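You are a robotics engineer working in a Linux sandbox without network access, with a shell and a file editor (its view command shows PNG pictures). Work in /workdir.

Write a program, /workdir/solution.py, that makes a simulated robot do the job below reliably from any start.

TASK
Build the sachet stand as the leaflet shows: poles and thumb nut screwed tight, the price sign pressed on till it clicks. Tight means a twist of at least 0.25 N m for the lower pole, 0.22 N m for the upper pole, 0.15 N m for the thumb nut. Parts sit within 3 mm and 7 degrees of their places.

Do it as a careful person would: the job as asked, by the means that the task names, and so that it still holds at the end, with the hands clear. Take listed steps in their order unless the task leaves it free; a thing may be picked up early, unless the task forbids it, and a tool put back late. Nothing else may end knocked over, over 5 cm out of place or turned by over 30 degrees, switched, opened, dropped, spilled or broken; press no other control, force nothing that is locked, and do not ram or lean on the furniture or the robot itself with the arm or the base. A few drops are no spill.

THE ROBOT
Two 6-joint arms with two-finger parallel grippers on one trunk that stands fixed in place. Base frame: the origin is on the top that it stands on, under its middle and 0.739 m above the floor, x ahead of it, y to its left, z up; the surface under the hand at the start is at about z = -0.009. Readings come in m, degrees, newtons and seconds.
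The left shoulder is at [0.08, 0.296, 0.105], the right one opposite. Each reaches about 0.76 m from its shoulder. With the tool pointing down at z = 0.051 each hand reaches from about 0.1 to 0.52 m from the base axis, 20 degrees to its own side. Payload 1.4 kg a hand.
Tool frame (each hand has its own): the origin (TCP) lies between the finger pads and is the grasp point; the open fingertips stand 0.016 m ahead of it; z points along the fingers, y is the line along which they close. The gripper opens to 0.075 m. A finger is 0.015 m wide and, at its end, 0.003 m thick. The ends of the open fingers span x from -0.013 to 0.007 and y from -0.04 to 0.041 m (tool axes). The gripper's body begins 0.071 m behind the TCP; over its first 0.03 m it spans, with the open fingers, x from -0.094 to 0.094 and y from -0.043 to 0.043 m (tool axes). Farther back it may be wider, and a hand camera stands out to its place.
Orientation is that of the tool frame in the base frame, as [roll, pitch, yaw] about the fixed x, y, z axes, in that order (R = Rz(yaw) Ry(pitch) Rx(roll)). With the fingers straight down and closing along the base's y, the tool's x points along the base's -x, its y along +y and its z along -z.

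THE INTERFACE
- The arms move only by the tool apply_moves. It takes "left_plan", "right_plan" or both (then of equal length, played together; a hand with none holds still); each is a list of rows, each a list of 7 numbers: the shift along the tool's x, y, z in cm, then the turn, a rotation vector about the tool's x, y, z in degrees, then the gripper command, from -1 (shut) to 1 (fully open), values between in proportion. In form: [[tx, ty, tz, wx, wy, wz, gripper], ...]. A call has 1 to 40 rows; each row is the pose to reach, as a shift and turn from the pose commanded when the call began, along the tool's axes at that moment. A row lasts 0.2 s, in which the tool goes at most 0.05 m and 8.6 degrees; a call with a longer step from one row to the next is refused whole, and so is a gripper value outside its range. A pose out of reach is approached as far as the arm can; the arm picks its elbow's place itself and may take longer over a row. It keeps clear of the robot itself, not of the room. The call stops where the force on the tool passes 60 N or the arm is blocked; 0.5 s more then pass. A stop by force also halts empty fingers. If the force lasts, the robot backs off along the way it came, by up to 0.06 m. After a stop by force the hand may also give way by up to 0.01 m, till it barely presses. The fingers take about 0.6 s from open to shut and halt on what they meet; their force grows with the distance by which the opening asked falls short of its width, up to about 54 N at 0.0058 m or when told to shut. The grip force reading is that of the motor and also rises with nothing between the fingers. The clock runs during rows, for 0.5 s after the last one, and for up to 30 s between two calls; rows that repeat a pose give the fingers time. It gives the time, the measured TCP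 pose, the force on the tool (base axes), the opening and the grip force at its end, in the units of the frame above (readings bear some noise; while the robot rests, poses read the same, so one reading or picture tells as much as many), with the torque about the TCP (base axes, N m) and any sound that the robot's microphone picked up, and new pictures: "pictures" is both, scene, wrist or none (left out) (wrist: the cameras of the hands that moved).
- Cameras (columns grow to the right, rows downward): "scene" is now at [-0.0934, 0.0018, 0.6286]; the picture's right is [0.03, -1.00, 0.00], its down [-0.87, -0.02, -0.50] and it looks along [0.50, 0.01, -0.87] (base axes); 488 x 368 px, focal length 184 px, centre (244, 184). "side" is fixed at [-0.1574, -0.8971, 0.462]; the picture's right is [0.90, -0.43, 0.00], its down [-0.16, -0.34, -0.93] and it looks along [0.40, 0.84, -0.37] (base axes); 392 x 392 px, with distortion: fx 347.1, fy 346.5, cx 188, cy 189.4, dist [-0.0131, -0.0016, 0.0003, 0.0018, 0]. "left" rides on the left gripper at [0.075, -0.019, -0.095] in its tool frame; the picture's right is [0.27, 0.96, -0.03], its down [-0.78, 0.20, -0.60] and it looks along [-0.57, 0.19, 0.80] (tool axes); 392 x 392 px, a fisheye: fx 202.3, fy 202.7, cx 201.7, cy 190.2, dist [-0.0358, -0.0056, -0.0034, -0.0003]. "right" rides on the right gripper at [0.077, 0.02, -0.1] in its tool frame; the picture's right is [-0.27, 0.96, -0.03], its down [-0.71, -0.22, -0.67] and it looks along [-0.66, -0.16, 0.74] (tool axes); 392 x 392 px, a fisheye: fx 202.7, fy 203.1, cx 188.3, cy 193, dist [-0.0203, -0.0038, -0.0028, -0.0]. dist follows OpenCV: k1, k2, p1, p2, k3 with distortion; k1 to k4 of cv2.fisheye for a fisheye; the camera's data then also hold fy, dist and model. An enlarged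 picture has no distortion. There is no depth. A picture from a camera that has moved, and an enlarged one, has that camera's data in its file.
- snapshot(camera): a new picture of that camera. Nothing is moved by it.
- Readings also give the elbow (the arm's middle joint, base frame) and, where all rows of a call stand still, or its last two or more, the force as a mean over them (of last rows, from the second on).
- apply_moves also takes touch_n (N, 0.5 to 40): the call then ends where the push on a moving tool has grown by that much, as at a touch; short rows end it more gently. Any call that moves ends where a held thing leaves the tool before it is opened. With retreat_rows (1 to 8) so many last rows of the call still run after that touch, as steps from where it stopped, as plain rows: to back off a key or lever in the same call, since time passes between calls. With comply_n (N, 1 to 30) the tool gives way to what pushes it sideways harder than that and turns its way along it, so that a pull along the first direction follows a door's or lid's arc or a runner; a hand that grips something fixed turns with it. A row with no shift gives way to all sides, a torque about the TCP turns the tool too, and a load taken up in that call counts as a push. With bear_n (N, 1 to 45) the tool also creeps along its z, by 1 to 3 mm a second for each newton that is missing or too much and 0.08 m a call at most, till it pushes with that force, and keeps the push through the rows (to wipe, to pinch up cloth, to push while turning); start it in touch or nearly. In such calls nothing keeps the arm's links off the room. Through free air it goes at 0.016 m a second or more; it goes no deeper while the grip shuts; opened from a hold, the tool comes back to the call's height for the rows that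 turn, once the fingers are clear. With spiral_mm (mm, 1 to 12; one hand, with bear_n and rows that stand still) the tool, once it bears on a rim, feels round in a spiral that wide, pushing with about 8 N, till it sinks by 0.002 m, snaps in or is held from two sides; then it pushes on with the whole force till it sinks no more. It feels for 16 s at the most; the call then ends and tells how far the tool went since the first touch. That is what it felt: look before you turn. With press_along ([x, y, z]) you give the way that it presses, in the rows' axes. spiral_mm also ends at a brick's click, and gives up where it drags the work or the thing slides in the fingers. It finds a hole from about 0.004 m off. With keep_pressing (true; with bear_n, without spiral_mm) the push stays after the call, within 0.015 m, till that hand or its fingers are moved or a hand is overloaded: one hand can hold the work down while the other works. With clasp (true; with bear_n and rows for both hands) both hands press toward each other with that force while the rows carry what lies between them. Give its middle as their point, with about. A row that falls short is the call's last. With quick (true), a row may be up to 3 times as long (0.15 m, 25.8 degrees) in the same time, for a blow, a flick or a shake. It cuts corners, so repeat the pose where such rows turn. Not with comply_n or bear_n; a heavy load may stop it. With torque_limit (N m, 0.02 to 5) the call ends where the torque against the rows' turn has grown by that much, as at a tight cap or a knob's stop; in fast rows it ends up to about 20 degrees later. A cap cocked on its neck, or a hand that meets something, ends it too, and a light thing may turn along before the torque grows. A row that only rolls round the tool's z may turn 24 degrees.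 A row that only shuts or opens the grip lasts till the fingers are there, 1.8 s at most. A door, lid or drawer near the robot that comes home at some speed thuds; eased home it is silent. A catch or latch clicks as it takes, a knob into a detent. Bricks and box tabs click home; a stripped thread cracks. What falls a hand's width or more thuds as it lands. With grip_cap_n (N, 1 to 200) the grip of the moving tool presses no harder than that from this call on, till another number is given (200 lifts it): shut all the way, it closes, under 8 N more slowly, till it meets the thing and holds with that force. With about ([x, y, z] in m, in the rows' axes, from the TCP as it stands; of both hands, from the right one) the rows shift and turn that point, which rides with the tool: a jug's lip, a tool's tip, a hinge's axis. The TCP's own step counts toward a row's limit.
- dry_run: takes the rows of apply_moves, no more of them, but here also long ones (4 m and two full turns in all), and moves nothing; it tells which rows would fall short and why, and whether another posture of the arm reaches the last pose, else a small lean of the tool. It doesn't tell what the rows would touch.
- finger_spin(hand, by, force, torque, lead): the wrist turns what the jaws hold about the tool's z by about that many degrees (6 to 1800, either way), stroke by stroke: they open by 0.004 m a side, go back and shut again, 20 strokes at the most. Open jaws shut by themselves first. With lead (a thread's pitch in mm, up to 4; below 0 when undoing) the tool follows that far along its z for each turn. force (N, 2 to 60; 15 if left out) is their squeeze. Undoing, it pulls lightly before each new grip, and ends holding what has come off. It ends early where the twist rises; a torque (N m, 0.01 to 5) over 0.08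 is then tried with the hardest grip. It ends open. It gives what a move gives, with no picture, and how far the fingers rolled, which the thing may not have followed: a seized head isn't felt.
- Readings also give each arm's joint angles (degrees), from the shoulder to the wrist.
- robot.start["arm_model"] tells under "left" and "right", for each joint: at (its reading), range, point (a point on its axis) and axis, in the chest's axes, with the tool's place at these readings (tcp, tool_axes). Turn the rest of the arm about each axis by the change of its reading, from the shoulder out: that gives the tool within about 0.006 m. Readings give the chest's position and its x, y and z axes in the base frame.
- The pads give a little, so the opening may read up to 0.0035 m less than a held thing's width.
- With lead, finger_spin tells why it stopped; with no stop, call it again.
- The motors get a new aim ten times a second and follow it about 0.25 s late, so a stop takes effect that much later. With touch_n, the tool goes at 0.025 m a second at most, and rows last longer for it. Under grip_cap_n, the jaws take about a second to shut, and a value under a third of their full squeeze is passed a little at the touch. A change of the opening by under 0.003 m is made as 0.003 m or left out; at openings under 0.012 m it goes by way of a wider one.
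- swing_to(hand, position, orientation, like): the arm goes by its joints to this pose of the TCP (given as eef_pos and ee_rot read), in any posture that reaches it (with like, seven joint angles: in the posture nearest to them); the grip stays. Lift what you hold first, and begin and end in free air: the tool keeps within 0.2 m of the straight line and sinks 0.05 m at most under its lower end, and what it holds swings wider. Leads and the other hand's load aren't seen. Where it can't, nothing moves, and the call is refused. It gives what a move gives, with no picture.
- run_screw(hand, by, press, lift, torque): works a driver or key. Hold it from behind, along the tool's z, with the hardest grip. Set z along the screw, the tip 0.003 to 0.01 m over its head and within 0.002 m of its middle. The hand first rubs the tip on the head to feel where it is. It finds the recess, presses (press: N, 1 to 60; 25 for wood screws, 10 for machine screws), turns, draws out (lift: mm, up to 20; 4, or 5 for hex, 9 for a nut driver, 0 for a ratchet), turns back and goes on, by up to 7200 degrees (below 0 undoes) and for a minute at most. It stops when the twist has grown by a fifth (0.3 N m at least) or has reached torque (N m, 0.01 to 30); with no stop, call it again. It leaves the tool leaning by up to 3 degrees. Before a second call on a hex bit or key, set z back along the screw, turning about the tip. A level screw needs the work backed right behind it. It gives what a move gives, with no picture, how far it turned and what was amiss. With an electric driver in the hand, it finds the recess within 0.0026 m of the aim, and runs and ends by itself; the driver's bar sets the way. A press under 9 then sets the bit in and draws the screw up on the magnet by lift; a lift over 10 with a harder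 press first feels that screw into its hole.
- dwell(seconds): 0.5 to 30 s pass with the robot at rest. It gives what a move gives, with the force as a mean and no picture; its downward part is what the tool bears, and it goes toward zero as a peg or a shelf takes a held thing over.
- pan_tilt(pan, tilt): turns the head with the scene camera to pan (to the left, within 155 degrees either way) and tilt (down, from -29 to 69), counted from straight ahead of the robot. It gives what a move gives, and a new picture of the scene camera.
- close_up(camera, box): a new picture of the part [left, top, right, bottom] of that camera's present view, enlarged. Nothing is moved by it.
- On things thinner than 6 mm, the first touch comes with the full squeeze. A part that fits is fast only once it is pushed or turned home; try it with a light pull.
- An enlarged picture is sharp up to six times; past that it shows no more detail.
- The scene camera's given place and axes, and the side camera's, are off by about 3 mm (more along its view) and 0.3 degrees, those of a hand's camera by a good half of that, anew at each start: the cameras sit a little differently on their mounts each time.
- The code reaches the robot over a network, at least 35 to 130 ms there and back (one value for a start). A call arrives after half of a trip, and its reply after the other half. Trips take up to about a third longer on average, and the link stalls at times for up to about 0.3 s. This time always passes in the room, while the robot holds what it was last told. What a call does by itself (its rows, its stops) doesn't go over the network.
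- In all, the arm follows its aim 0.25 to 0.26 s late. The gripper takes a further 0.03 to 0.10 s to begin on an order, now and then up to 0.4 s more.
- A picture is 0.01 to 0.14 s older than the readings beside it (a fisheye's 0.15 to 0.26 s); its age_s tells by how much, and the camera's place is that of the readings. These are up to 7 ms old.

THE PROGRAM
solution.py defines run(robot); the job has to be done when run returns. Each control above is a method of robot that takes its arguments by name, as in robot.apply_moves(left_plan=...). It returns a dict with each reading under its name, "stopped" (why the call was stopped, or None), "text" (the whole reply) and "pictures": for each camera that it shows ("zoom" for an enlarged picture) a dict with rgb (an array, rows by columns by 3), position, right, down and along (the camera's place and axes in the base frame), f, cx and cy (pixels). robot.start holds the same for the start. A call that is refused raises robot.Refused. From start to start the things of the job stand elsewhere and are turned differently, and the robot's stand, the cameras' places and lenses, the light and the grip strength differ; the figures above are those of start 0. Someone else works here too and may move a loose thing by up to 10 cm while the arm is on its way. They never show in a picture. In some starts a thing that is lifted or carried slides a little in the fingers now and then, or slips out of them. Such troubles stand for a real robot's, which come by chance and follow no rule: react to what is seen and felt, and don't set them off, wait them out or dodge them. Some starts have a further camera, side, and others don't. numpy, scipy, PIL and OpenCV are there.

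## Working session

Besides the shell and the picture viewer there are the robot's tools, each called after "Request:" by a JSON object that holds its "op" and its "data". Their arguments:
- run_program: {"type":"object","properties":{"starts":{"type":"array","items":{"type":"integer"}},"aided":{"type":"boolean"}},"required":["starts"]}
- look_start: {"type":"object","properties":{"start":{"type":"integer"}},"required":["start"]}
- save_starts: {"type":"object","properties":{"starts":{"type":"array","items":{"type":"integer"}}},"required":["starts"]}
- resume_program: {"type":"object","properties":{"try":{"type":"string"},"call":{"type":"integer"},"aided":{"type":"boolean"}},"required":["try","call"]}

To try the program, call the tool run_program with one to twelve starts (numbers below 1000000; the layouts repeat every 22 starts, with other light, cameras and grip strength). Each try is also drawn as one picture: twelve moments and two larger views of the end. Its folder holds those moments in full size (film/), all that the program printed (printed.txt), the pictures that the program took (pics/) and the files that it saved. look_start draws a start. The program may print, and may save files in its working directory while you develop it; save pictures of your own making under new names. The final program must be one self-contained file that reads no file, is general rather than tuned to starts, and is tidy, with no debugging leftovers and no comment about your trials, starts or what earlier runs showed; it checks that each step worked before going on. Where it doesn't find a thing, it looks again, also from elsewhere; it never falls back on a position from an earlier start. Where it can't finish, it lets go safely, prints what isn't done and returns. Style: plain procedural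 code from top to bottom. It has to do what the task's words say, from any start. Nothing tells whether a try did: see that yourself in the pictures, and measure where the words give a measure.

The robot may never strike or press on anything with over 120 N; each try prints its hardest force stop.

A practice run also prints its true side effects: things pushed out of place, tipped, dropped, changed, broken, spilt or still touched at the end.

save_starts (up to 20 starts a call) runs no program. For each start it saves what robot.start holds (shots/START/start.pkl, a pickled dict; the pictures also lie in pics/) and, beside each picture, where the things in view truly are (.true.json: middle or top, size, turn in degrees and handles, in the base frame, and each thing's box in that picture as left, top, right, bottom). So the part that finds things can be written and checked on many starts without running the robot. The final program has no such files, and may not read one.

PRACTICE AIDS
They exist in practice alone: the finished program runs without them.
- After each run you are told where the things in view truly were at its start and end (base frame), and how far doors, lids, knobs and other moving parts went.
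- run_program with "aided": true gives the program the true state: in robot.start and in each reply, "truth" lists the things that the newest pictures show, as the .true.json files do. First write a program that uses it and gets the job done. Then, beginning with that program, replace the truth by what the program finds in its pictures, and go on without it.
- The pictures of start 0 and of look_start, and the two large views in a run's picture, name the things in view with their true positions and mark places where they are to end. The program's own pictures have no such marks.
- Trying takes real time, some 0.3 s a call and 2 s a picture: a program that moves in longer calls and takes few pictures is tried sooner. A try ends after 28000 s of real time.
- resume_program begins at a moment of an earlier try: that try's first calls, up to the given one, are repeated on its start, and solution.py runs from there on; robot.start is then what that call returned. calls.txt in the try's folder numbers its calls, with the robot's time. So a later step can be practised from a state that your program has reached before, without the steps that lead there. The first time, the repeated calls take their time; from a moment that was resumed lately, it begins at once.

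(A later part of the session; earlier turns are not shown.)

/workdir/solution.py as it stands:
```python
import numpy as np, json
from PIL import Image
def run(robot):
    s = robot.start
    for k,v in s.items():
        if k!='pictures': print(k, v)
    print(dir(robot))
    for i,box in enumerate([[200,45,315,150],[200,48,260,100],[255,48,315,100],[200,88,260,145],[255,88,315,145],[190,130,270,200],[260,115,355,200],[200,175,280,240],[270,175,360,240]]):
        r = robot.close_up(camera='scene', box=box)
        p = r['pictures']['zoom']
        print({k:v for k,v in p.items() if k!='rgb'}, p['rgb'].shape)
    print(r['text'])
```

View /workdir/tmp/a.png

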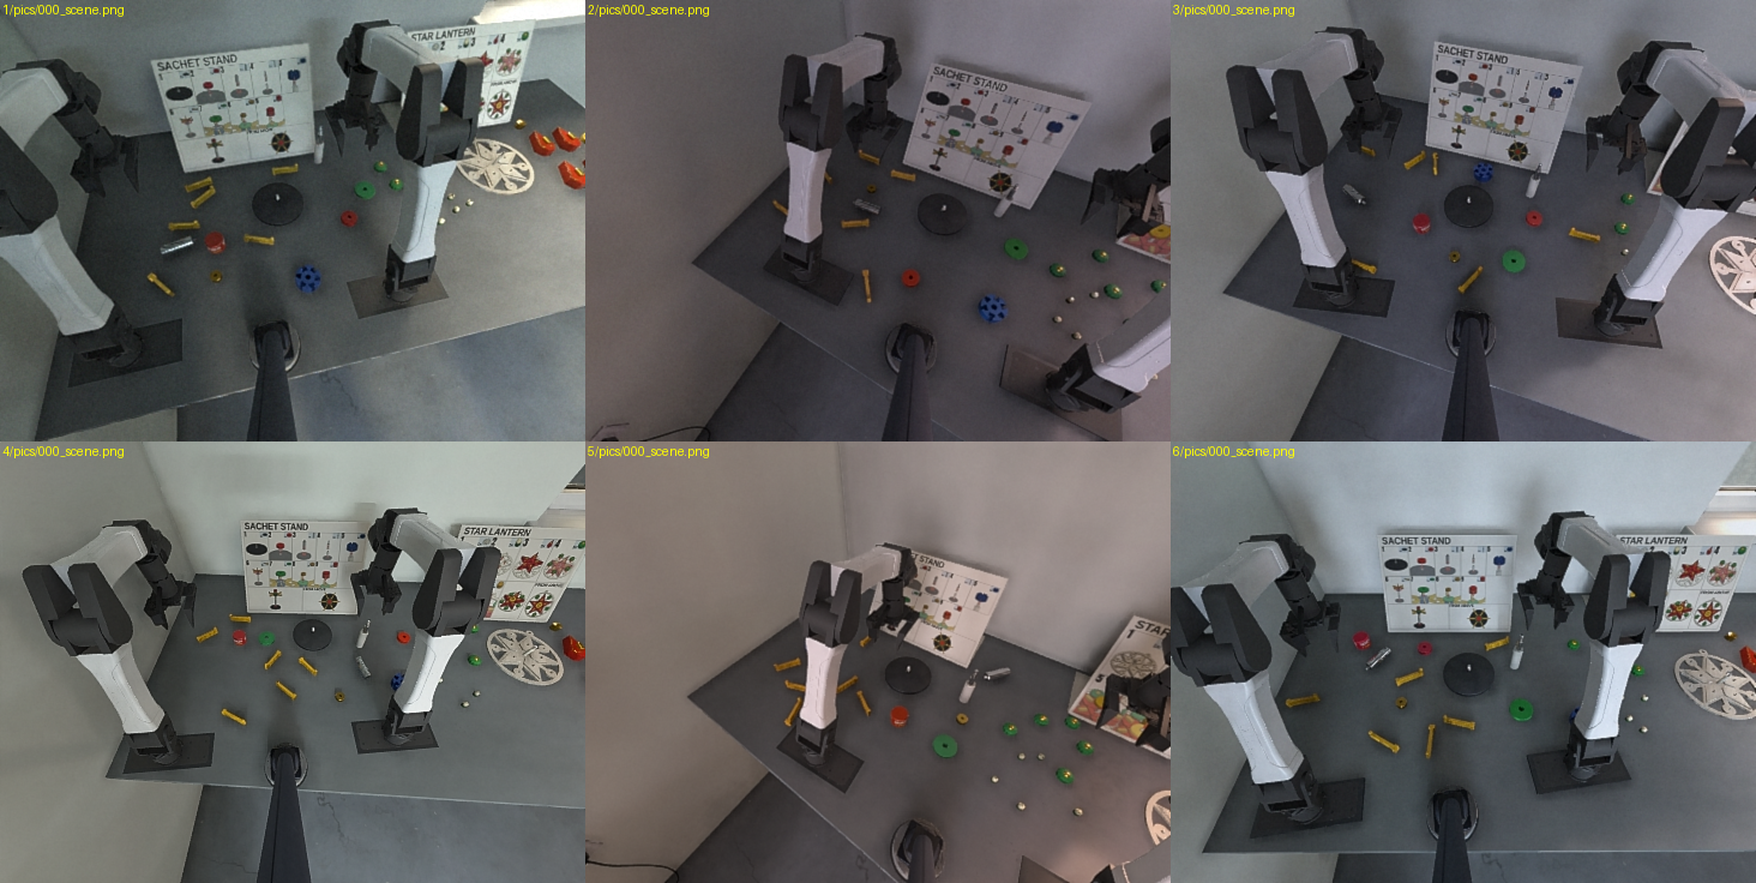

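View /workdir/tmp/b.png

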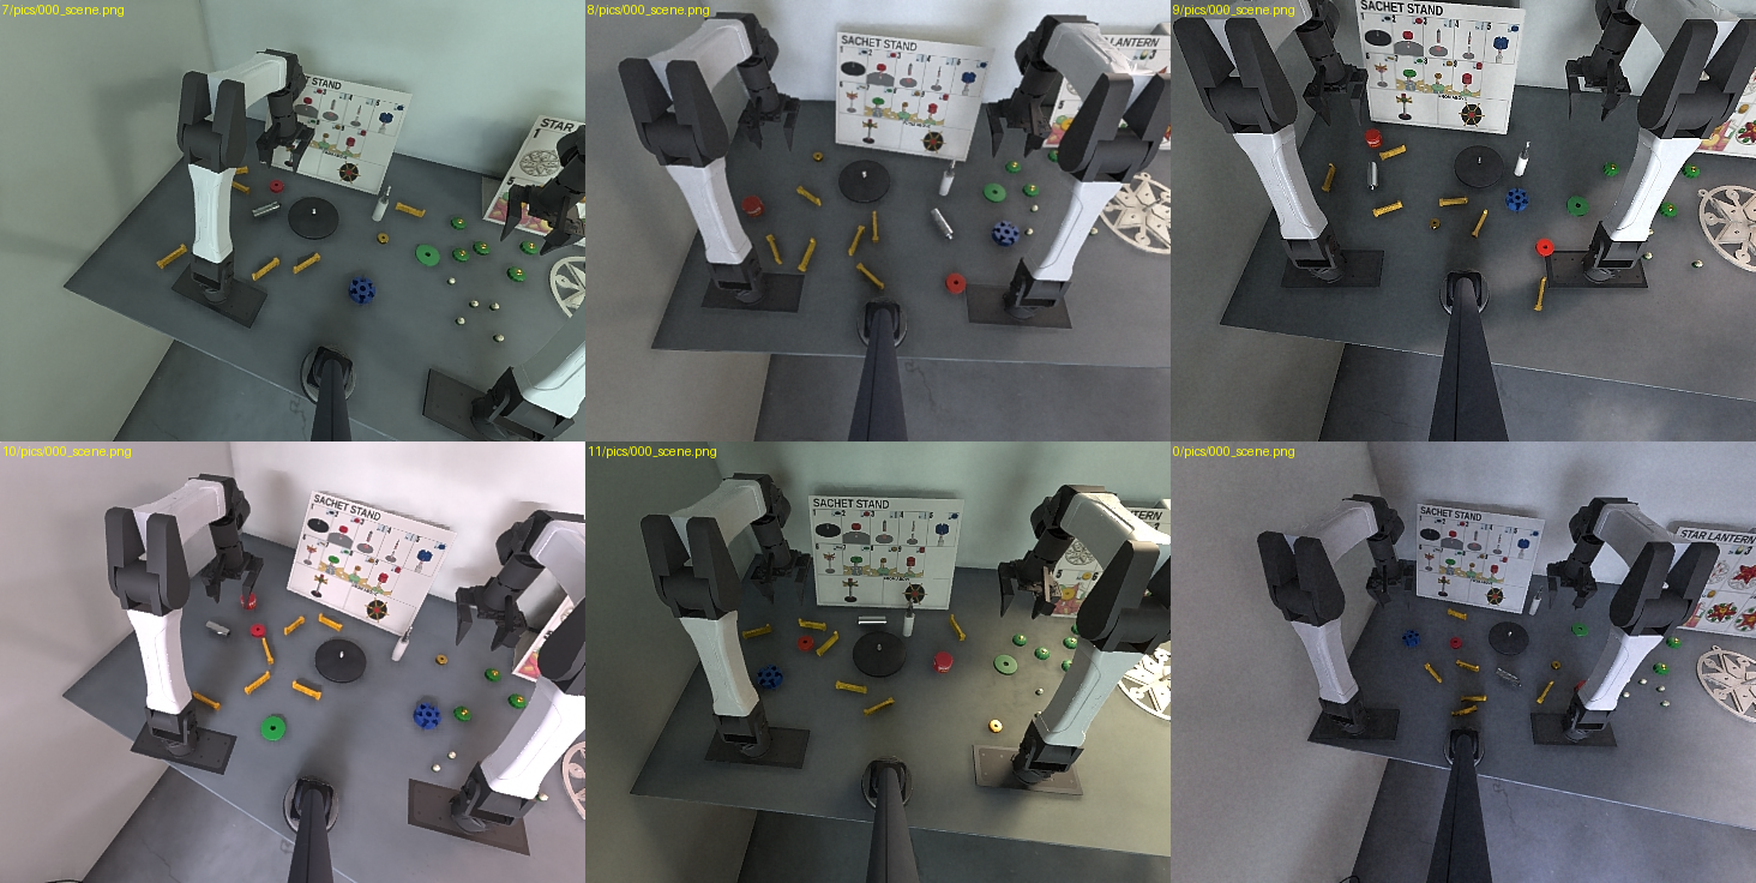

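```bash
cd /workdir && mkdir -p dev && cat > dev/kin0.py <<'EOF'
import numpy as np, pickle, time
from scipy.spatial.transform import Rotation as Rot
J=[0,1,3,4,5,6]
def rv(v): return Rot.from_rotvec(np.asarray(v,float)).as_matrix()
def fk(model, chest, q):
    R=np.eye(3); t=np.array(chest,float); P=[];A=[]
    for k,j in enumerate(J):
        a=np.array(model['axis'][j]); a=a/np.linalg.norm(a); p=np.array(model['point'][j])
        P.append(R@p+t);A.append(R@a)
        Rj=rv(a*np.radians(q[k]-model['at'][j]))
        t=t+R@(p-Rj@p); R=R@Rj
    T=np.array(model['tool_axes']).T
    u,_,vt=np.linalg.svd(T);T=u@vt
    return R@np.array(model['tcp'])+t, R@T, np.array(P), np.array(A)
def ik(model, chest, p, R, q0):
    q=np.array(q0,float); lo=np.array([model['range'][j][0] for j in J]); hi=np.array([model['range'][j][1] for j in J])
    for it in range(60):
        pp,RR,P,A=fk(model,chest,q)
        e=np.r_[p-pp,0.2*Rot.from_matrix(R@RR.T).as_rotvec()]
        if np.linalg.norm(e)<1e-5: break
        Jm=np.vstack([np.cross(A,pp-P).T,0.2*A.T])
        d=np.linalg.solve(Jm.T@Jm+1e-5*np.eye(6),Jm.T@e)
        d*=min(1,0.4/np.abs(d).max())
        q+=np.degrees(d)
    return q, np.linalg.norm(e), min((q-lo).min(),(hi-q).min())
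DOWN=np.diag([-1.,1,-1])
def Rz(d): return rv([0,0,np.radians(d)])
def Ry(d): return rv([0,np.radians(d),0])
def Rx(d): return rv([np.radians(d),0,0])
def toolR(yaw,tilt=0,roll=0): return Rz(yaw)@Ry(-tilt)@DOWN@Rz(roll)
def rpy(R): return Rot.from_matrix(R).as_euler('xyz',degrees=True).tolist()
def fromrpy(e): return Rot.from_euler('xyz',e,degrees=True).as_matrix()
EOF
python3 - <<'EOF'
import sys; sys.path.insert(0,'/workdir/dev')
from kin0 import *
st=pickle.load(open('/workdir/shots/0/start.pkl','rb'))
m=st['arm_model']['right']; ch=st['chest position']
p,R,P,A=fk(m,ch,[0,0,90,90,90,0]); print(p,R.round(3),P.round(4),A.round(3),sep='\n')
p,R,P,A=fk(st['arm_model']['left'],ch,[0,0,90,90,90,0]); print(p,R.round(3),P.round(4),A.round(3),sep='\n')
for s in range(1,4):
    s2=pickle.load(open(f'/workdir/shots/{s}/start.pkl','rb'))
    print(s2['chest position'],fk(s2['arm_model']['right'],s2['chest position'],[0,0,90,90,90,0])[0])
print('tilt range by r (rows) and z')
zs=[0.01,0.05,0.1,0.14,0.16,0.18,0.2,0.22,0.25,0.28]
print(zs)
for r in [0.08,0.1,0.12,0.15,0.18,0.22,0.26,0.3,0.34,0.38,0.42,0.46,0.5,0.54,0.58,0.62]:
    row=[]
    for z in zs:
        ok=[]
        for t in range(-60,100,2):
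            q,e,mg=ik(m,ch,np.array([0.06+r,-0.3,z]),toolR(0,t),[0,20,100,60-t,90,0])
            if e<1e-4 and mg>0: ok.append(t)
        row.append('%4d..%3d'%(ok[0],ok[-1]) if ok else '    -    ')
    print(r,' '.join(row))
EOF
```

```text
[ 0.28081844 -0.30000683  0.18880062]
[[-1. -0.  0.]
 [-0.  1.  0.]
 [-0.  0. -1.]]
[[ 0.0599 -0.3     0.0642]
 [ 0.0799 -0.3     0.1051]
 [ 0.0798 -0.3     0.3692]
 [ 0.3249 -0.2999  0.4291]
 [ 0.3643 -0.3     0.3551]
 [ 0.3249 -0.3     0.3198]]
[[ 0.  0.  1.]
 [-0.  1.  0.]
 [-0.  1. -0.]
 [-0.  1. -0.]
 [-1. -0. -0.]
 [ 0.  0. -1.]]
[0.28085646 0.30003017 0.18883516]
[[-1.  0.  0.]
 [ 0.  1. -0.]
 [-0. -0. -1.]]
[[0.0599 0.3    0.0642]
 [0.0799 0.3    0.1051]
 [0.0799 0.3    0.3692]
 [0.3248 0.3    0.4291]
 [0.3644 0.3001 0.3551]
 [0.3249 0.3    0.3198]]
[[ 0.  0. -1.]
 [ 0.  1.  0.]
 [ 0.  1. -0.]
 [ 0.  1.  0.]
 [ 1. -0.  0.]
 [-0.  0.  1.]]
[0.0001, -0.0, 0.105] [ 0.28110988 -0.29996508  0.18872626]
[0.0, -0.0002, 0.1049] [ 0.28100646 -0.30021838  0.18861392]
[-0.0001, -0.0001, 0.1051] [ 0.28083929 -0.30008021  0.18880947]
tilt range by r (rows) and z
[0.01, 0.05, 0.1, 0.14, 0.16, 0.18, 0.2, 0.22, 0.25, 0.28]
0.08  -60.. 34  -60.. 38  -32.. 46    2.. 54   14.. 58   24.. 62   30.. 66   36.. 70   42.. 76   48.. 82
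0.1  -60.. 38  -60.. 42  -32.. 50   -4.. 56    6.. 60   16.. 64   22.. 68   30.. 72   38.. 78   44.. 84
0.12  -60.. 42  -56.. 46  -30.. 54   -8.. 60    2.. 64   10.. 66   18.. 70   24.. 74   32.. 80   40.. 86
0.15  -60.. 50  -48.. 52  -28.. 60  -12.. 66   -2.. 68    4.. 72   12.. 76   18.. 80   26.. 84   34.. 92
0.18  -52.. 52  -42.. 60  -26.. 66  -12.. 72   -4.. 74    2.. 78    8.. 80   14.. 84   22.. 90   30.. 96
0.22  -44.. 54  -36.. 64  -22.. 76  -10.. 82   -4.. 84    0.. 88    6.. 92   12.. 96   20.. 98   26.. 98
0.26  -36.. 58  -30.. 66  -18.. 78   -8.. 88   -4.. 92    2.. 98    6.. 98   12.. 98   18.. 98   26.. 98
0.3  -30.. 66  -24.. 72  -14.. 82   -6.. 90    0.. 94    4.. 98    8.. 98   12.. 98   18.. 98   26.. 98
0.34  -22.. 76  -18.. 84   -8.. 90   -2.. 98    2.. 98    6.. 98   10.. 98   14.. 98   20.. 98   26.. 98
0.38  -16.. 78  -10.. 84   -4.. 92    2.. 98    6.. 98   10.. 98   14.. 98   18.. 98   24.. 98   28.. 98
0.42   -8.. 82   -4.. 86    2.. 94    8.. 98   12.. 98   14.. 98   18.. 98   22.. 98   26.. 98   32.. 98
0.46   -2.. 84    2.. 90    8.. 96   14.. 98   18.. 98   20.. 98   24.. 98   26.. 98   32.. 98   38.. 98
0.5    8.. 88   12.. 92   16.. 98   22.. 98   24.. 98   28.. 98   30.. 98   34.. 98   38.. 98   44.. 98
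0.54   18.. 92   20.. 96   26.. 98   30.. 98   32.. 98   36.. 98   38.. 98   40.. 98   46.. 98   50.. 98
0.58   26.. 96   30.. 98   34.. 98   38.. 98   40.. 98   42.. 98   46.. 98   48.. 98   52.. 98   58.. 98
0.62   36.. 98   38.. 98   42.. 98   46.. 98   48.. 98   50.. 98   54.. 98   56.. 98   60.. 98   64.. 98
```

```bash
cd /workdir && cat dev/kin0.py > solution.py && cat >> solution.py <<'EOF'
import os
def run(robot):
    s=robot.start; log=[]
    print(os.getcwd(), os.listdir('.'), os.cpu_count())
    t0=time.time()
    print(robot.dry_run(right_plan=[[0,0,-20,0,0,0,1]])['text'])
    print(robot.dry_run(right_plan=[[0,0,0,0,0,0,1]]))
    r=robot.swing_to(hand='right',position=[0.30,-0.25,0.14],orientation=rpy(toolR(0,0)))
    print(r['text'],time.time()-t0)
    def show(r,tag):
        print(tag,r['t'],r['right_eef_pos'],r['right_ee_rot'],r['right_joint angles'],r['right_contact_force'],r['right_ft_torque'],r['stopped'],round(time.time()-t0,1))
    for ax in range(3):
        for sg in (1,-1):
            for k in range(6):
                row=[0]*6+[1]; row[ax]=0.1*sg
                r=robot.apply_moves(right_plan=[row]); show(r,f'{ax} {sg}')
    for sg in (1,-1):
        for k in range(5):
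            r=robot.apply_moves(right_plan=[[0,0,0,0,0,sg,1]]); show(r,f'roll {sg}')
    print(r['text'])
    r=robot.dwell(seconds=3); show(r,'dwell')
    rng=np.random.default_rng(0)
    m=s['arm_model']['right']; ch=s['chest position']; n=0
    while n<30:
        p=np.array([rng.uniform(0.15,0.38),rng.uniform(-0.3,0.1),rng.uniform(0.09,0.24)])
        az=np.degrees(np.arctan2(p[1]+0.3,p[0]-0.06))
        R=toolR(az+rng.uniform(-40,40),rng.uniform(-5,40),rng.uniform(-60,60))
        q,e,mg=ik(m,ch,p,R,[az,20,100,50,90,0])
        if e>1e-4 or mg<3 or np.hypot(p[0]-0.06,p[1]+0.3)<0.2: continue
        try: r=robot.swing_to(hand='right',position=p.tolist(),orientation=rpy(R))
        except robot.Refused as ex: print(ex); continue
        n+=1
        show(r,'sw'); print('   err',((np.array(r['right_eef_pos'])-p)*1000).round(1),np.degrees(Rot.from_matrix(fromrpy(r['right_ee_rot'])@R.T).as_rotvec()).round(1),(np.array(r['right_joint angles'])[J]-q).round(2))
        r2=robot.snapshot(camera='right')
        log.append((p,R,q,r,r2))
    print(r2['text'],list(r2))
    pickle.dump((s,log),open('log.pkl','wb'))
EOF
```

```text
(no output)
```

Request:
{"op": "run_program", "data": {"starts": [0,1,6], "aided": true}}

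```text
start 0: the program ran to its end; ended at 81 s after 110 calls; force stops 0; side effects: none; picture: runs/003_start0/film.png
truly, at the start (base frame, m): stand foot middle [0.367, -0.145, 0.012], turned 101.0 degrees; collar middle [0.339, 0.037, -0.002], turned -59.0 degrees; slotted hub middle [0.352, 0.192, 0.002], turned -12.0 degrees; hook arm middle [0.099, 0.002, 0.004], turned 108.0 degrees; hook arm middle [0.166, -0.24, 0.004], turned -36.0 degrees; hook arm middle [0.249, -0.004, 0.004], turned -110.0 degrees; hook arm middle [0.221, 0.103, 0.004], turned -138.0 degrees; hook arm middle [0.139, -0.024, 0.004], turned -87.0 degrees; hook arm middle [0.466, 0.037, 0.004], turned -115.0 degrees; hub cover middle [0.413, -0.403, -0.005], turned 106.0 degrees; lower pole middle [0.209, -0.133, 0.004], turned -123.0 degrees; upper pole middle [0.492, -0.244, 0.054], turned -118.0 degrees; thumb nut middle [0.262, -0.29, -0.003], turned 159.0 degrees; price sign middle [0.176, -0.353, 0.008], turned 105.0 degrees; rosette middle [0.347, -0.512, 0.0], turned -44.0 degrees; rosette middle [0.428, -0.551, 0.0], turned -125.0 degrees
truly, at the end (base frame, m): stand foot middle [0.367, -0.145, 0.012], turned 101.0 degrees; collar middle [0.339, 0.037, -0.002], turned -59.0 degrees; slotted hub middle [0.352, 0.192, 0.002], turned -12.0 degrees; hook arm middle [0.099, 0.002, 0.004], turned 108.0 degrees; hook arm middle [0.166, -0.24, 0.004], turned -36.0 degrees; hook arm middle [0.249, -0.004, 0.004], turned -110.0 degrees; hook arm middle [0.221, 0.103, 0.004], turned -138.0 degrees; hook arm middle [0.139, -0.024, 0.004], turned -87.0 degrees; hook arm middle [0.466, 0.037, 0.004], turned -115.0 degrees; hub cover middle [0.413, -0.403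, -0.005], turned 106.0 degrees; lower pole middle [0.209, -0.133, 0.004], turned -123.0 degrees; upper pole middle [0.492, -0.244, 0.054], turned -118.0 degrees; thumb nut middle [0.262, -0.29, -0.003], turned 159.0 degrees; price sign middle [0.176, -0.353, 0.008], turned 105.0 degrees; sachet stand leaflet middle [0.618, -0.019, 0.122], turned -102.0 degrees
17] [-173.7, 8.4, -72.6] [39.4, 15.1, 0.0, 83.0, 72.9, 84.6, -67.2] [1.2, 1.8, 0.5] [0.02, -0.01, 0.01] None 49.6
   err [1.9 5.8 0.1] [ 1.3 -0.1 -5.6] [ 0.23  0.69 -0.91 -1.24 -0.09  5.85]
sw 69.4 [0.353, 0.0127, 0.1878] [165.0, 31.2, -124.4] [39.6, 21.4, 0.0, 67.8, 64.4, 67.3, -14.8] [-2.3, -1.0, -2.2] [-0.07, 0.01, 0.01] None 50.8
   err [  0.6 -12.2  -2.4] [-2.8 -3.6  3.7] [ 0.02 -1.06  0.93  1.45  2.32 -5.75]
sw 71.0 [0.3384, -0.1974, 0.1074] [-166.0, 20.5, -107.3] [23.0, -9.9, 0.0, 119.1, 46.9, 84.1, -45.9] [0.3, 0.2, 1.2] [0.04, 0.03, 0.01] None 52.1
   err [-9.6  3.7 -3.8] [ 1.1  3.8 -1.6] [ 0.28  1.15 -1.08  2.83 -1.44  2.81]
sw 72.3 [0.3764, -0.0584, 0.1378] [-164.9, 21.6, -124.6] [42.9, 14.6, 0.0, 86.8, 54.4, 100.2, -11.8] [-2.5, -1.6, -1.5] [-0.03, 0.01, 0.01] None 53.3
   err [ 1.4  5.7 -0.2] [ 1.6 -0.5  4.4] [-0.15 -1.23  1.81 -2.81 -2.58 -3.94]
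sw 73.5 [0.1981, -0.1399, 0.1003] [-178.3, -0.5, -101.5] [55.2, -4.6, 0.0, 114.7, 69.6, 91.7, -23.3] [-0.1, 0.6, 0.4] [0.03, -0.05, -0.03] None 54.4
   err [7.3 4.9 0.9] [ 0.2 -2.  -2. ] [-0.16  0.67 -0.95 -1.05  1.47  1.88]
sw 74.6 [0.3453, -0.1176, 0.2207] [-155.3, 24.8, -80.8] [33.9, -8.0, 0.0, 95.2, 59.6, 80.1, -56.9] [-0.2, -0.7, 0.5] [-0.01, 0.09, -0.02] None 55.5
   err [-5.6 -6.5 -6.2] [-0.5  2.2 -4.8] [ 0.39 -0.34  0.82  0.69  2.17  4.82]
sw 76.1 [0.3049, -0.1721, 0.1954] [169.6, 16.3, 174.4] [22.4, -6.5, 0.0, 94.8, 72.5, 88.3, 26.9] [-1.8, -0.1, -1.2] [0.02, -0.07, 0.02] None 56.7
   err [-0.1  0.7 -1.2] [-0.3 -1.7  6.2] [ 0.31 -0.86  1.2  -1.71 -1.04 -5.79]
sw 77.3 [0.1714, -0.0744, 0.1217] [166.8, 7.3, -152.3] [53.5, -7.9, 0.0, 113.1, 62.4, 81.3, 25.9] [1.1, 0.4, 0.3] [-0.1, 0.0, -0.04] None 57.9
   err [ 0.1 -5.9  2.1] [-1.9  0.6 -1.7] [-0.45  0.27 -0.94  2.33  0.95  1.07]
sw 78.7 [0.1873, 0.0851, 0.2127] [169.8, 31.0, -127.0] [69.6, 11.3, 0.0, 75.4, 60.9, 88.5, 14.1] [-1.6, -2.2, -2.2] [-0.01, 0.0, 0.02] None 59.0
   err [-4.8 -0.1  2.6] [ 1.5  1.8 -0.8] [-0.16 -1.13  1.23 -0.89 -1.6   1.59]
sw 79.9 [0.2996, 0.0605, 0.0944] [-175.9, 10.8, -81.4] [58.7, 34.1, 0.0, 66.4, 68.6, 86.3, -39.2] [-1.9, -3.1, -2.8] [0.02, 0.03, -0.03] None 60.2
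   err [-1.1 -5.  -5.4] [-0.6  0.2 -6.1] [-0.08 -0.48  2.03 -1.35  1.34  5.89]
sw 81.0 [0.3721, 0.0098, 0.1641] [-154.6, 20.6, -85.7] [50.4, 15.3, 0.0, 83.2, 49.7, 95.1, -40.7] [1.0, 0.7, 2.5] [-0.02, 0.07, 0.08] None 61.3
   err [-6.5 -2.7  1.3] [-1.1  2.   1.9] [-0.19  0.13 -1.39  3.32 -1.86 -1.35]
taken ['stopped', 'text', 'taken', 'truth', 'pictures']

start 1: the program ran to its end; ended at 81 s after 110 calls; force stops 0; side effects: none; picture: runs/003_start1/film.png
truly, at the start (base frame, m): stand foot middle [0.356, -0.074, 0.021], turned -109.0 degrees; collar middle [0.266, -0.25, 0.007], turned 112.0 degrees; slotted hub middle [0.125, -0.102, 0.011], turned -50.0 degrees; hook arm middle [0.185, 0.233, 0.013], turned -139.0 degrees; hook arm middle [0.253, -0.006, 0.013], turned -112.0 degrees; hook arm middle [0.471, -0.119, 0.013], turned -94.0 degrees; hook arm middle [0.419, 0.125, 0.013], turned -54.0 degrees; hook arm middle [0.468, 0.135, 0.013], turned 105.0 degrees; hook arm middle [0.336, 0.178, 0.013], turned -99.0 degrees; hub cover middle [0.35, -0.327, 0.004], turned -42.0 degrees; lower pole middle [0.279, 0.189, 0.012], turned -79.0 degrees; upper pole middle [0.494, -0.227, 0.064], turned -125.0 degrees; thumb nut middle [0.18, 0.108, 0.006], turned 137.0 degrees; price sign middle [0.265, 0.101, 0.016], turned -103.0 degrees; rosette middle [0.423, -0.403, 0.008], turned -97.0 degrees; rosette middle [0.349, -0.422, 0.008], turned -113.0 degrees
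truly, at the end (base frame, m): stand foot middle [0.356, -0.074, 0.021], turned -109.0 degrees; collar middle [0.266, -0.25, 0.007], turned 112.0 degrees; slotted hub middle [0.125, -0.102, 0.011], turned -50.0 degrees; hook arm middle [0.185, 0.233, 0.013], turned -139.0 degrees; hook arm middle [0.253, -0.006, 0.013], turned -112.0 degrees; hook arm middle [0.471, -0.119, 0.013], turned -94.0 degrees; hook arm middle [0.419, 0.125, 0.013], turned -54.0 degrees; hook arm middle [0.468, 0.135, 0.013], turned 105.0 degrees; hook arm middle [0.336, 0.178, 0.013], turned -99.0 degrees; hub cover middle [0.35, -0.327, 0.004], turned -42.0 degrees; lower pole middle [0.279, 0.189, 0.012], turned -79.0 degrees; upper pole middle [0.494, -0.227, 0.064], turned -125.0 degrees; thumb nut middle [0.18, 0.108, 0.006], turned 137.0 degrees; price sign middle [0.265, 0.101, 0.016], turned -103.0 degrees; sachet stand leaflet middle [0.623, -0.027, 0.128], turned -90.0 degrees
.1414] [-173.9, 8.5, -72.6] [39.3, 15.2, 0.0, 82.9, 73.0, 84.5, -67.2] [1.4, 1.6, 0.3] [0.06, -0.08, -0.02] None 49.0
   err [ 2.1  5.6 -0.2] [ 1.3  0.1 -5.6] [ 0.11  0.82 -1.03 -1.15 -0.19  5.85]
sw 69.3 [0.3542, 0.0111, 0.187] [165.2, 31.1, -124.5] [39.4, 21.2, 0.0, 68.2, 64.3, 67.4, -14.9] [-1.8, -1.4, -0.7] [-0.11, -0.02, -0.02] None 50.3
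   err [  1.8 -13.8  -3.2] [-3.  -3.7  3.5] [-0.19 -1.21  1.26  1.35  2.42 -5.85]
sw 70.8 [0.3387, -0.1976, 0.1075] [-166.0, 20.6, -107.1] [22.9, -9.9, 0.0, 119.0, 46.9, 83.9, -46.2] [1.6, 0.3, 1.0] [0.01, 0.03, -0.02] None 51.6
   err [-9.3  3.5 -3.7] [ 1.2  3.8 -1.4] [ 0.18  1.2  -1.21  2.81 -1.63  2.53]
sw 72.2 [0.3762, -0.0575, 0.1378] [-165.1, 21.4, -124.6] [42.9, 15.0, 0.0, 86.2, 54.8, 100.0, -11.8] [-1.7, -1.3, -1.2] [-0.01, -0.02, 0.05] None 52.8
   err [ 1.2  6.6 -0.2] [ 1.5 -0.2  4.5] [-0.17 -0.78  1.16 -2.41 -2.78 -3.94]
sw 73.4 [0.1987, -0.1403, 0.1003] [-178.4, -0.6, -101.7] [55.1, -4.4, 0.0, 114.5, 69.8, 91.7, -23.2] [0.2, 0.6, 1.1] [0.04, -0.06, -0.02] None 53.9
   err [7.9 4.5 0.9] [ 0.1 -1.9 -2.2] [-0.29  0.91 -1.17 -0.87  1.47  1.97]
sw 74.5 [0.3467, -0.1177, 0.2199] [-155.6, 24.5, -80.9] [33.8, -7.5, 0.0, 94.7, 60.0, 80.2, -57.0] [0.2, -1.1, 0.5] [0.02, 0.11, 0.0] None 55.0
   err [-4.2 -6.6 -7. ] [-0.8  2.5 -4.8] [0.28 0.19 0.32 1.07 2.28 4.72]
sw 76.0 [0.3053, -0.1715, 0.1957] [169.5, 16.3, 174.3] [22.5, -6.4, 0.0, 94.6, 72.6, 88.2, 26.9] [-1.0, -0.4, -1.2] [0.01, -0.03, 0.0] None 56.1
   err [ 0.3  1.3 -0.9] [-0.2 -1.7  6.1] [ 0.39 -0.7   0.95 -1.63 -1.14 -5.79]
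sw 77.2 [0.172, -0.0741, 0.1194] [167.2, 6.9, -152.2] [53.7, -7.2, 0.0, 113.0, 62.5, 81.5, 26.0] [1.1, 1.4, 0.7] [-0.06, -0.07, -0.02] None 57.2
   err [ 0.7 -5.6 -0.2] [-2.5  0.8 -1.6] [-0.29  1.03 -1.08  2.41  1.15  1.15]
sw 78.6 [0.1858, 0.0835, 0.2111] [170.1, 30.7, -126.6] [69.7, 11.1, 0.0, 75.8, 61.0, 88.6, 14.0] [-1.4, -2.7, -1.2] [-0.01, 0.0, -0.01] None 58.5
   err [-6.3 -1.7  1. ] [ 1.1  1.7 -0.5] [-0.09 -1.3   1.59 -0.8  -1.51  1.48]
sw 79.8 [0.2993, 0.0609, 0.0947] [-175.7, 10.9, -81.3] [58.7, 34.0, 0.0, 66.5, 68.4, 86.3, -39.2] [-2.0, -3.8, -2.3] [0.05, 0.0, -0.02] None 59.6
   err [-1.4 -4.6 -5.1] [-0.5  0.  -6.1] [-0.1  -0.55  2.1  -1.56  1.34  5.89]
sw 81.0 [0.3715, 0.0104, 0.1636] [-155.0, 20.4, -85.8] [50.5, 15.7, 0.0, 82.6, 50.2, 95.0, -40.5] [1.6, 2.0, 3.0] [0.02, 0.11, 0.04] None 60.5
   err [-7.1 -2.1  0.8] [-1.3  2.4  1.9] [-0.11  0.57 -2.02  3.81 -1.96 -1.14]
taken ['stopped', 'text', 'taken', 'truth', 'pictures']

start 6: the program ran to its end; ended at 82 s after 110 calls; force stops 1, the hardest at 88 N; side effects: none; picture: runs/003_start6/film.png
truly, at the start (base frame, m): stand foot middle [0.353, -0.087, 0.013], turned 174.0 degrees; collar middle [0.466, 0.035, -0.001], turned -162.0 degrees; slotted hub middle [0.168, -0.355, 0.003], turned 28.0 degrees; hook arm middle [0.165, 0.036, 0.005], turned 169.0 degrees; hook arm middle [0.204, -0.039, 0.005], turned 69.0 degrees; hook arm middle [0.452, -0.192, 0.005], turned -76.0 degrees; hook arm middle [0.179, 0.149, 0.005], turned 54.0 degrees; hook arm middle [0.324, 0.369, 0.005], turned -85.0 degrees; hook arm middle [0.361, 0.083, 0.005], turned -72.0 degrees; hub cover middle [0.221, -0.208, -0.005], turned 27.0 degrees; lower pole middle [0.437, 0.177, 0.004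], turned 137.0 degrees; upper pole middle [0.368, -0.227, 0.059], turned -92.0 degrees; thumb nut middle [0.283, 0.107, -0.003], turned 143.0 degrees; price sign middle [0.517, 0.229, 0.009], turned -167.0 degrees; rosette middle [0.419, -0.432, -0.001], turned -60.0 degrees; rosette middle [0.254, -0.433, -0.001], turned -112.0 degrees
truly, at the end (base frame, m): stand foot middle [0.353, -0.087, 0.013], turned 174.0 degrees; collar middle [0.466, 0.035, -0.001], turned -162.0 degrees; slotted hub middle [0.168, -0.355, 0.003], turned 28.0 degrees; hook arm middle [0.165, 0.036, 0.005], turned 169.0 degrees; hook arm middle [0.204, -0.039, 0.005], turned 69.0 degrees; hook arm middle [0.452, -0.192, 0.005], turned -76.0 degrees; hook arm middle [0.179, 0.149, 0.005], turned 54.0 degrees; hook arm middle [0.324, 0.369, 0.005], turned -85.0 degrees; hook arm middle [0.361, 0.083, 0.005], turned -72.0 degrees; hub cover middle [0.221, -0.208, -0.005], turned 27.0 degrees; lower pole middle [0.437, 0.177, 0.004], turned 137.0 degrees; upper pole middle [0.438, -0.268, 0.004], turned -117.0 degrees; thumb nut middle [0.283, 0.107, -0.003], turned 143.0 degrees; price sign middle [0.517, 0.229, 0.009], turned -167.0 degrees; sachet stand leaflet middle [0.621, -0.061, 0.118], turned -98.0 degrees
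3] [-173.9, 8.5, -72.7] [39.4, 15.2, 0.0, 82.7, 73.2, 84.5, -67.1] [2.2, 1.4, 0.5] [0.01, -0.04, 0.01] None 50.1
   err [1.5 6.1 0.7] [ 1.3  0.1 -5.7] [ 0.22  0.82 -1.19 -0.99 -0.19  5.94]
sw 70.2 [0.3551, 0.011, 0.1867] [165.5, 31.2, -124.5] [39.4, 21.2, 0.0, 68.2, 64.1, 67.7, -14.8] [-2.3, -1.3, -2.9] [-0.07, -0.03, -0.04] None 51.3
   err [  2.7 -13.9  -3.5] [-3.  -3.9  3.3] [-0.21 -1.23  1.34  1.11  2.7  -5.78]
sw 71.7 [0.3395, -0.1971, 0.1083] [-165.7, 20.7, -107.1] [23.0, -10.0, 0.0, 119.0, 46.7, 84.1, -46.0] [1.7, 0.6, 1.0] [0.04, 0.06, 0.01] None 52.6
   err [-8.5  4.  -2.9] [ 1.2  3.5 -1.5] [ 0.26  1.12 -1.18  2.58 -1.44  2.7 ]
sw 73.0 [0.376, -0.0579, 0.1375] [-165.1, 21.2, -124.7] [43.0, 15.0, 0.0, 86.3, 54.9, 100.2, -11.6] [-1.6, -2.0, -1.5] [-0.03, 0.01, 0.01] None 53.7
   err [ 1.   6.2 -0.5] [ 1.4 -0.1  4.4] [-0.08 -0.79  1.32 -2.36 -2.59 -3.77]
sw 74.3 [0.1978, -0.1406, 0.1009] [-178.3, -0.6, -101.7] [55.3, -4.5, 0.0, 114.5, 69.9, 91.8, -23.0] [0.2, 0.8, 1.4] [0.05, -0.07, -0.02] None 54.9
   err [7.  4.2 1.5] [ 0.1 -2.  -2.2] [-0.11  0.82 -1.13 -0.82  1.57  2.14]
sw 75.4 [0.347, -0.1183, 0.2201] [-155.3, 24.5, -80.9] [33.8, -7.7, 0.0, 95.0, 59.6, 80.3, -57.0] [-0.3, -0.9, 1.5] [0.02, 0.05, -0.01] None 56.0
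   err [-3.9 -7.2 -6.8] [-0.8  2.2 -4.9] [ 0.27 -0.02  0.66  0.64  2.37  4.71]
sw 76.9 [0.3035, -0.172, 0.194] [169.8, 15.6, 174.5] [22.5, -6.2, 0.0, 94.7, 72.9, 88.2, 26.9] [-1.8, -0.5, -1.8] [0.02, -0.01, -0.02] None 57.2
   err [-1.5  0.8 -2.6] [-0.3 -1.   6.3] [ 0.36 -0.53  1.13 -1.38 -1.15 -5.84]
sw 78.2 [0.1728, -0.0742, 0.1185] [167.3, 7.0, -152.5] [53.6, -7.3, 0.0, 113.2, 62.2, 81.6, 26.1] [0.2, 1.9, 0.2] [-0.06, -0.02, -0.01] None 58.4
   err [ 1.5 -5.7 -1.1] [-2.5  0.6 -2. ] [-0.42  0.91 -0.81  2.07  1.24  1.21]
sw 79.5 [0.1869, 0.0842, 0.2107] [170.2, 30.7, -126.5] [69.6, 11.3, 0.0, 75.7, 61.0, 88.6, 13.8] [-1.0, -2.1, -1.8] [-0.02, 0.06, -0.02] None 59.6
   err [-5.2 -1.   0.6] [ 1.1  1.7 -0.5] [-0.21 -1.14  1.6  -0.85 -1.52  1.26]
sw 80.8 [0.2989, 0.0602, 0.0939] [-175.8, 10.7, -81.2] [58.7, 34.0, 0.0, 66.6, 68.5, 86.4, -39.3] [-2.6, -5.0, -2.5] [0.05, -0.02, 0.0] None 60.7
   err [-1.8 -5.3 -5.9] [-0.7  0.1 -6. ] [-0.1  -0.55  2.25 -1.5   1.44  5.78]
sw 81.9 [0.3711, 0.0102, 0.1639] [-154.6, 20.6, -85.6] [50.6, 15.3, 0.0, 83.3, 49.6, 95.1, -40.6] [1.0, 0.0, 2.7] [0.05, 0.05, 0.05] None 61.7
   err [-7.5 -2.3  1.1] [-1.1  2.   2. ] [-0.01  0.16 -1.27  3.18 -1.86 -1.26]
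taken ['stopped', 'text', 'taken', 'truth', 'pictures']
```

```bash
cd /workdir; ls runs; cat runs/002_start0/printed.txt | cut -c1-400
```

```text
001_start0
003_start0
003_start1
003_start6cat: runs/002_start0/printed.txt: No such file or directory
```

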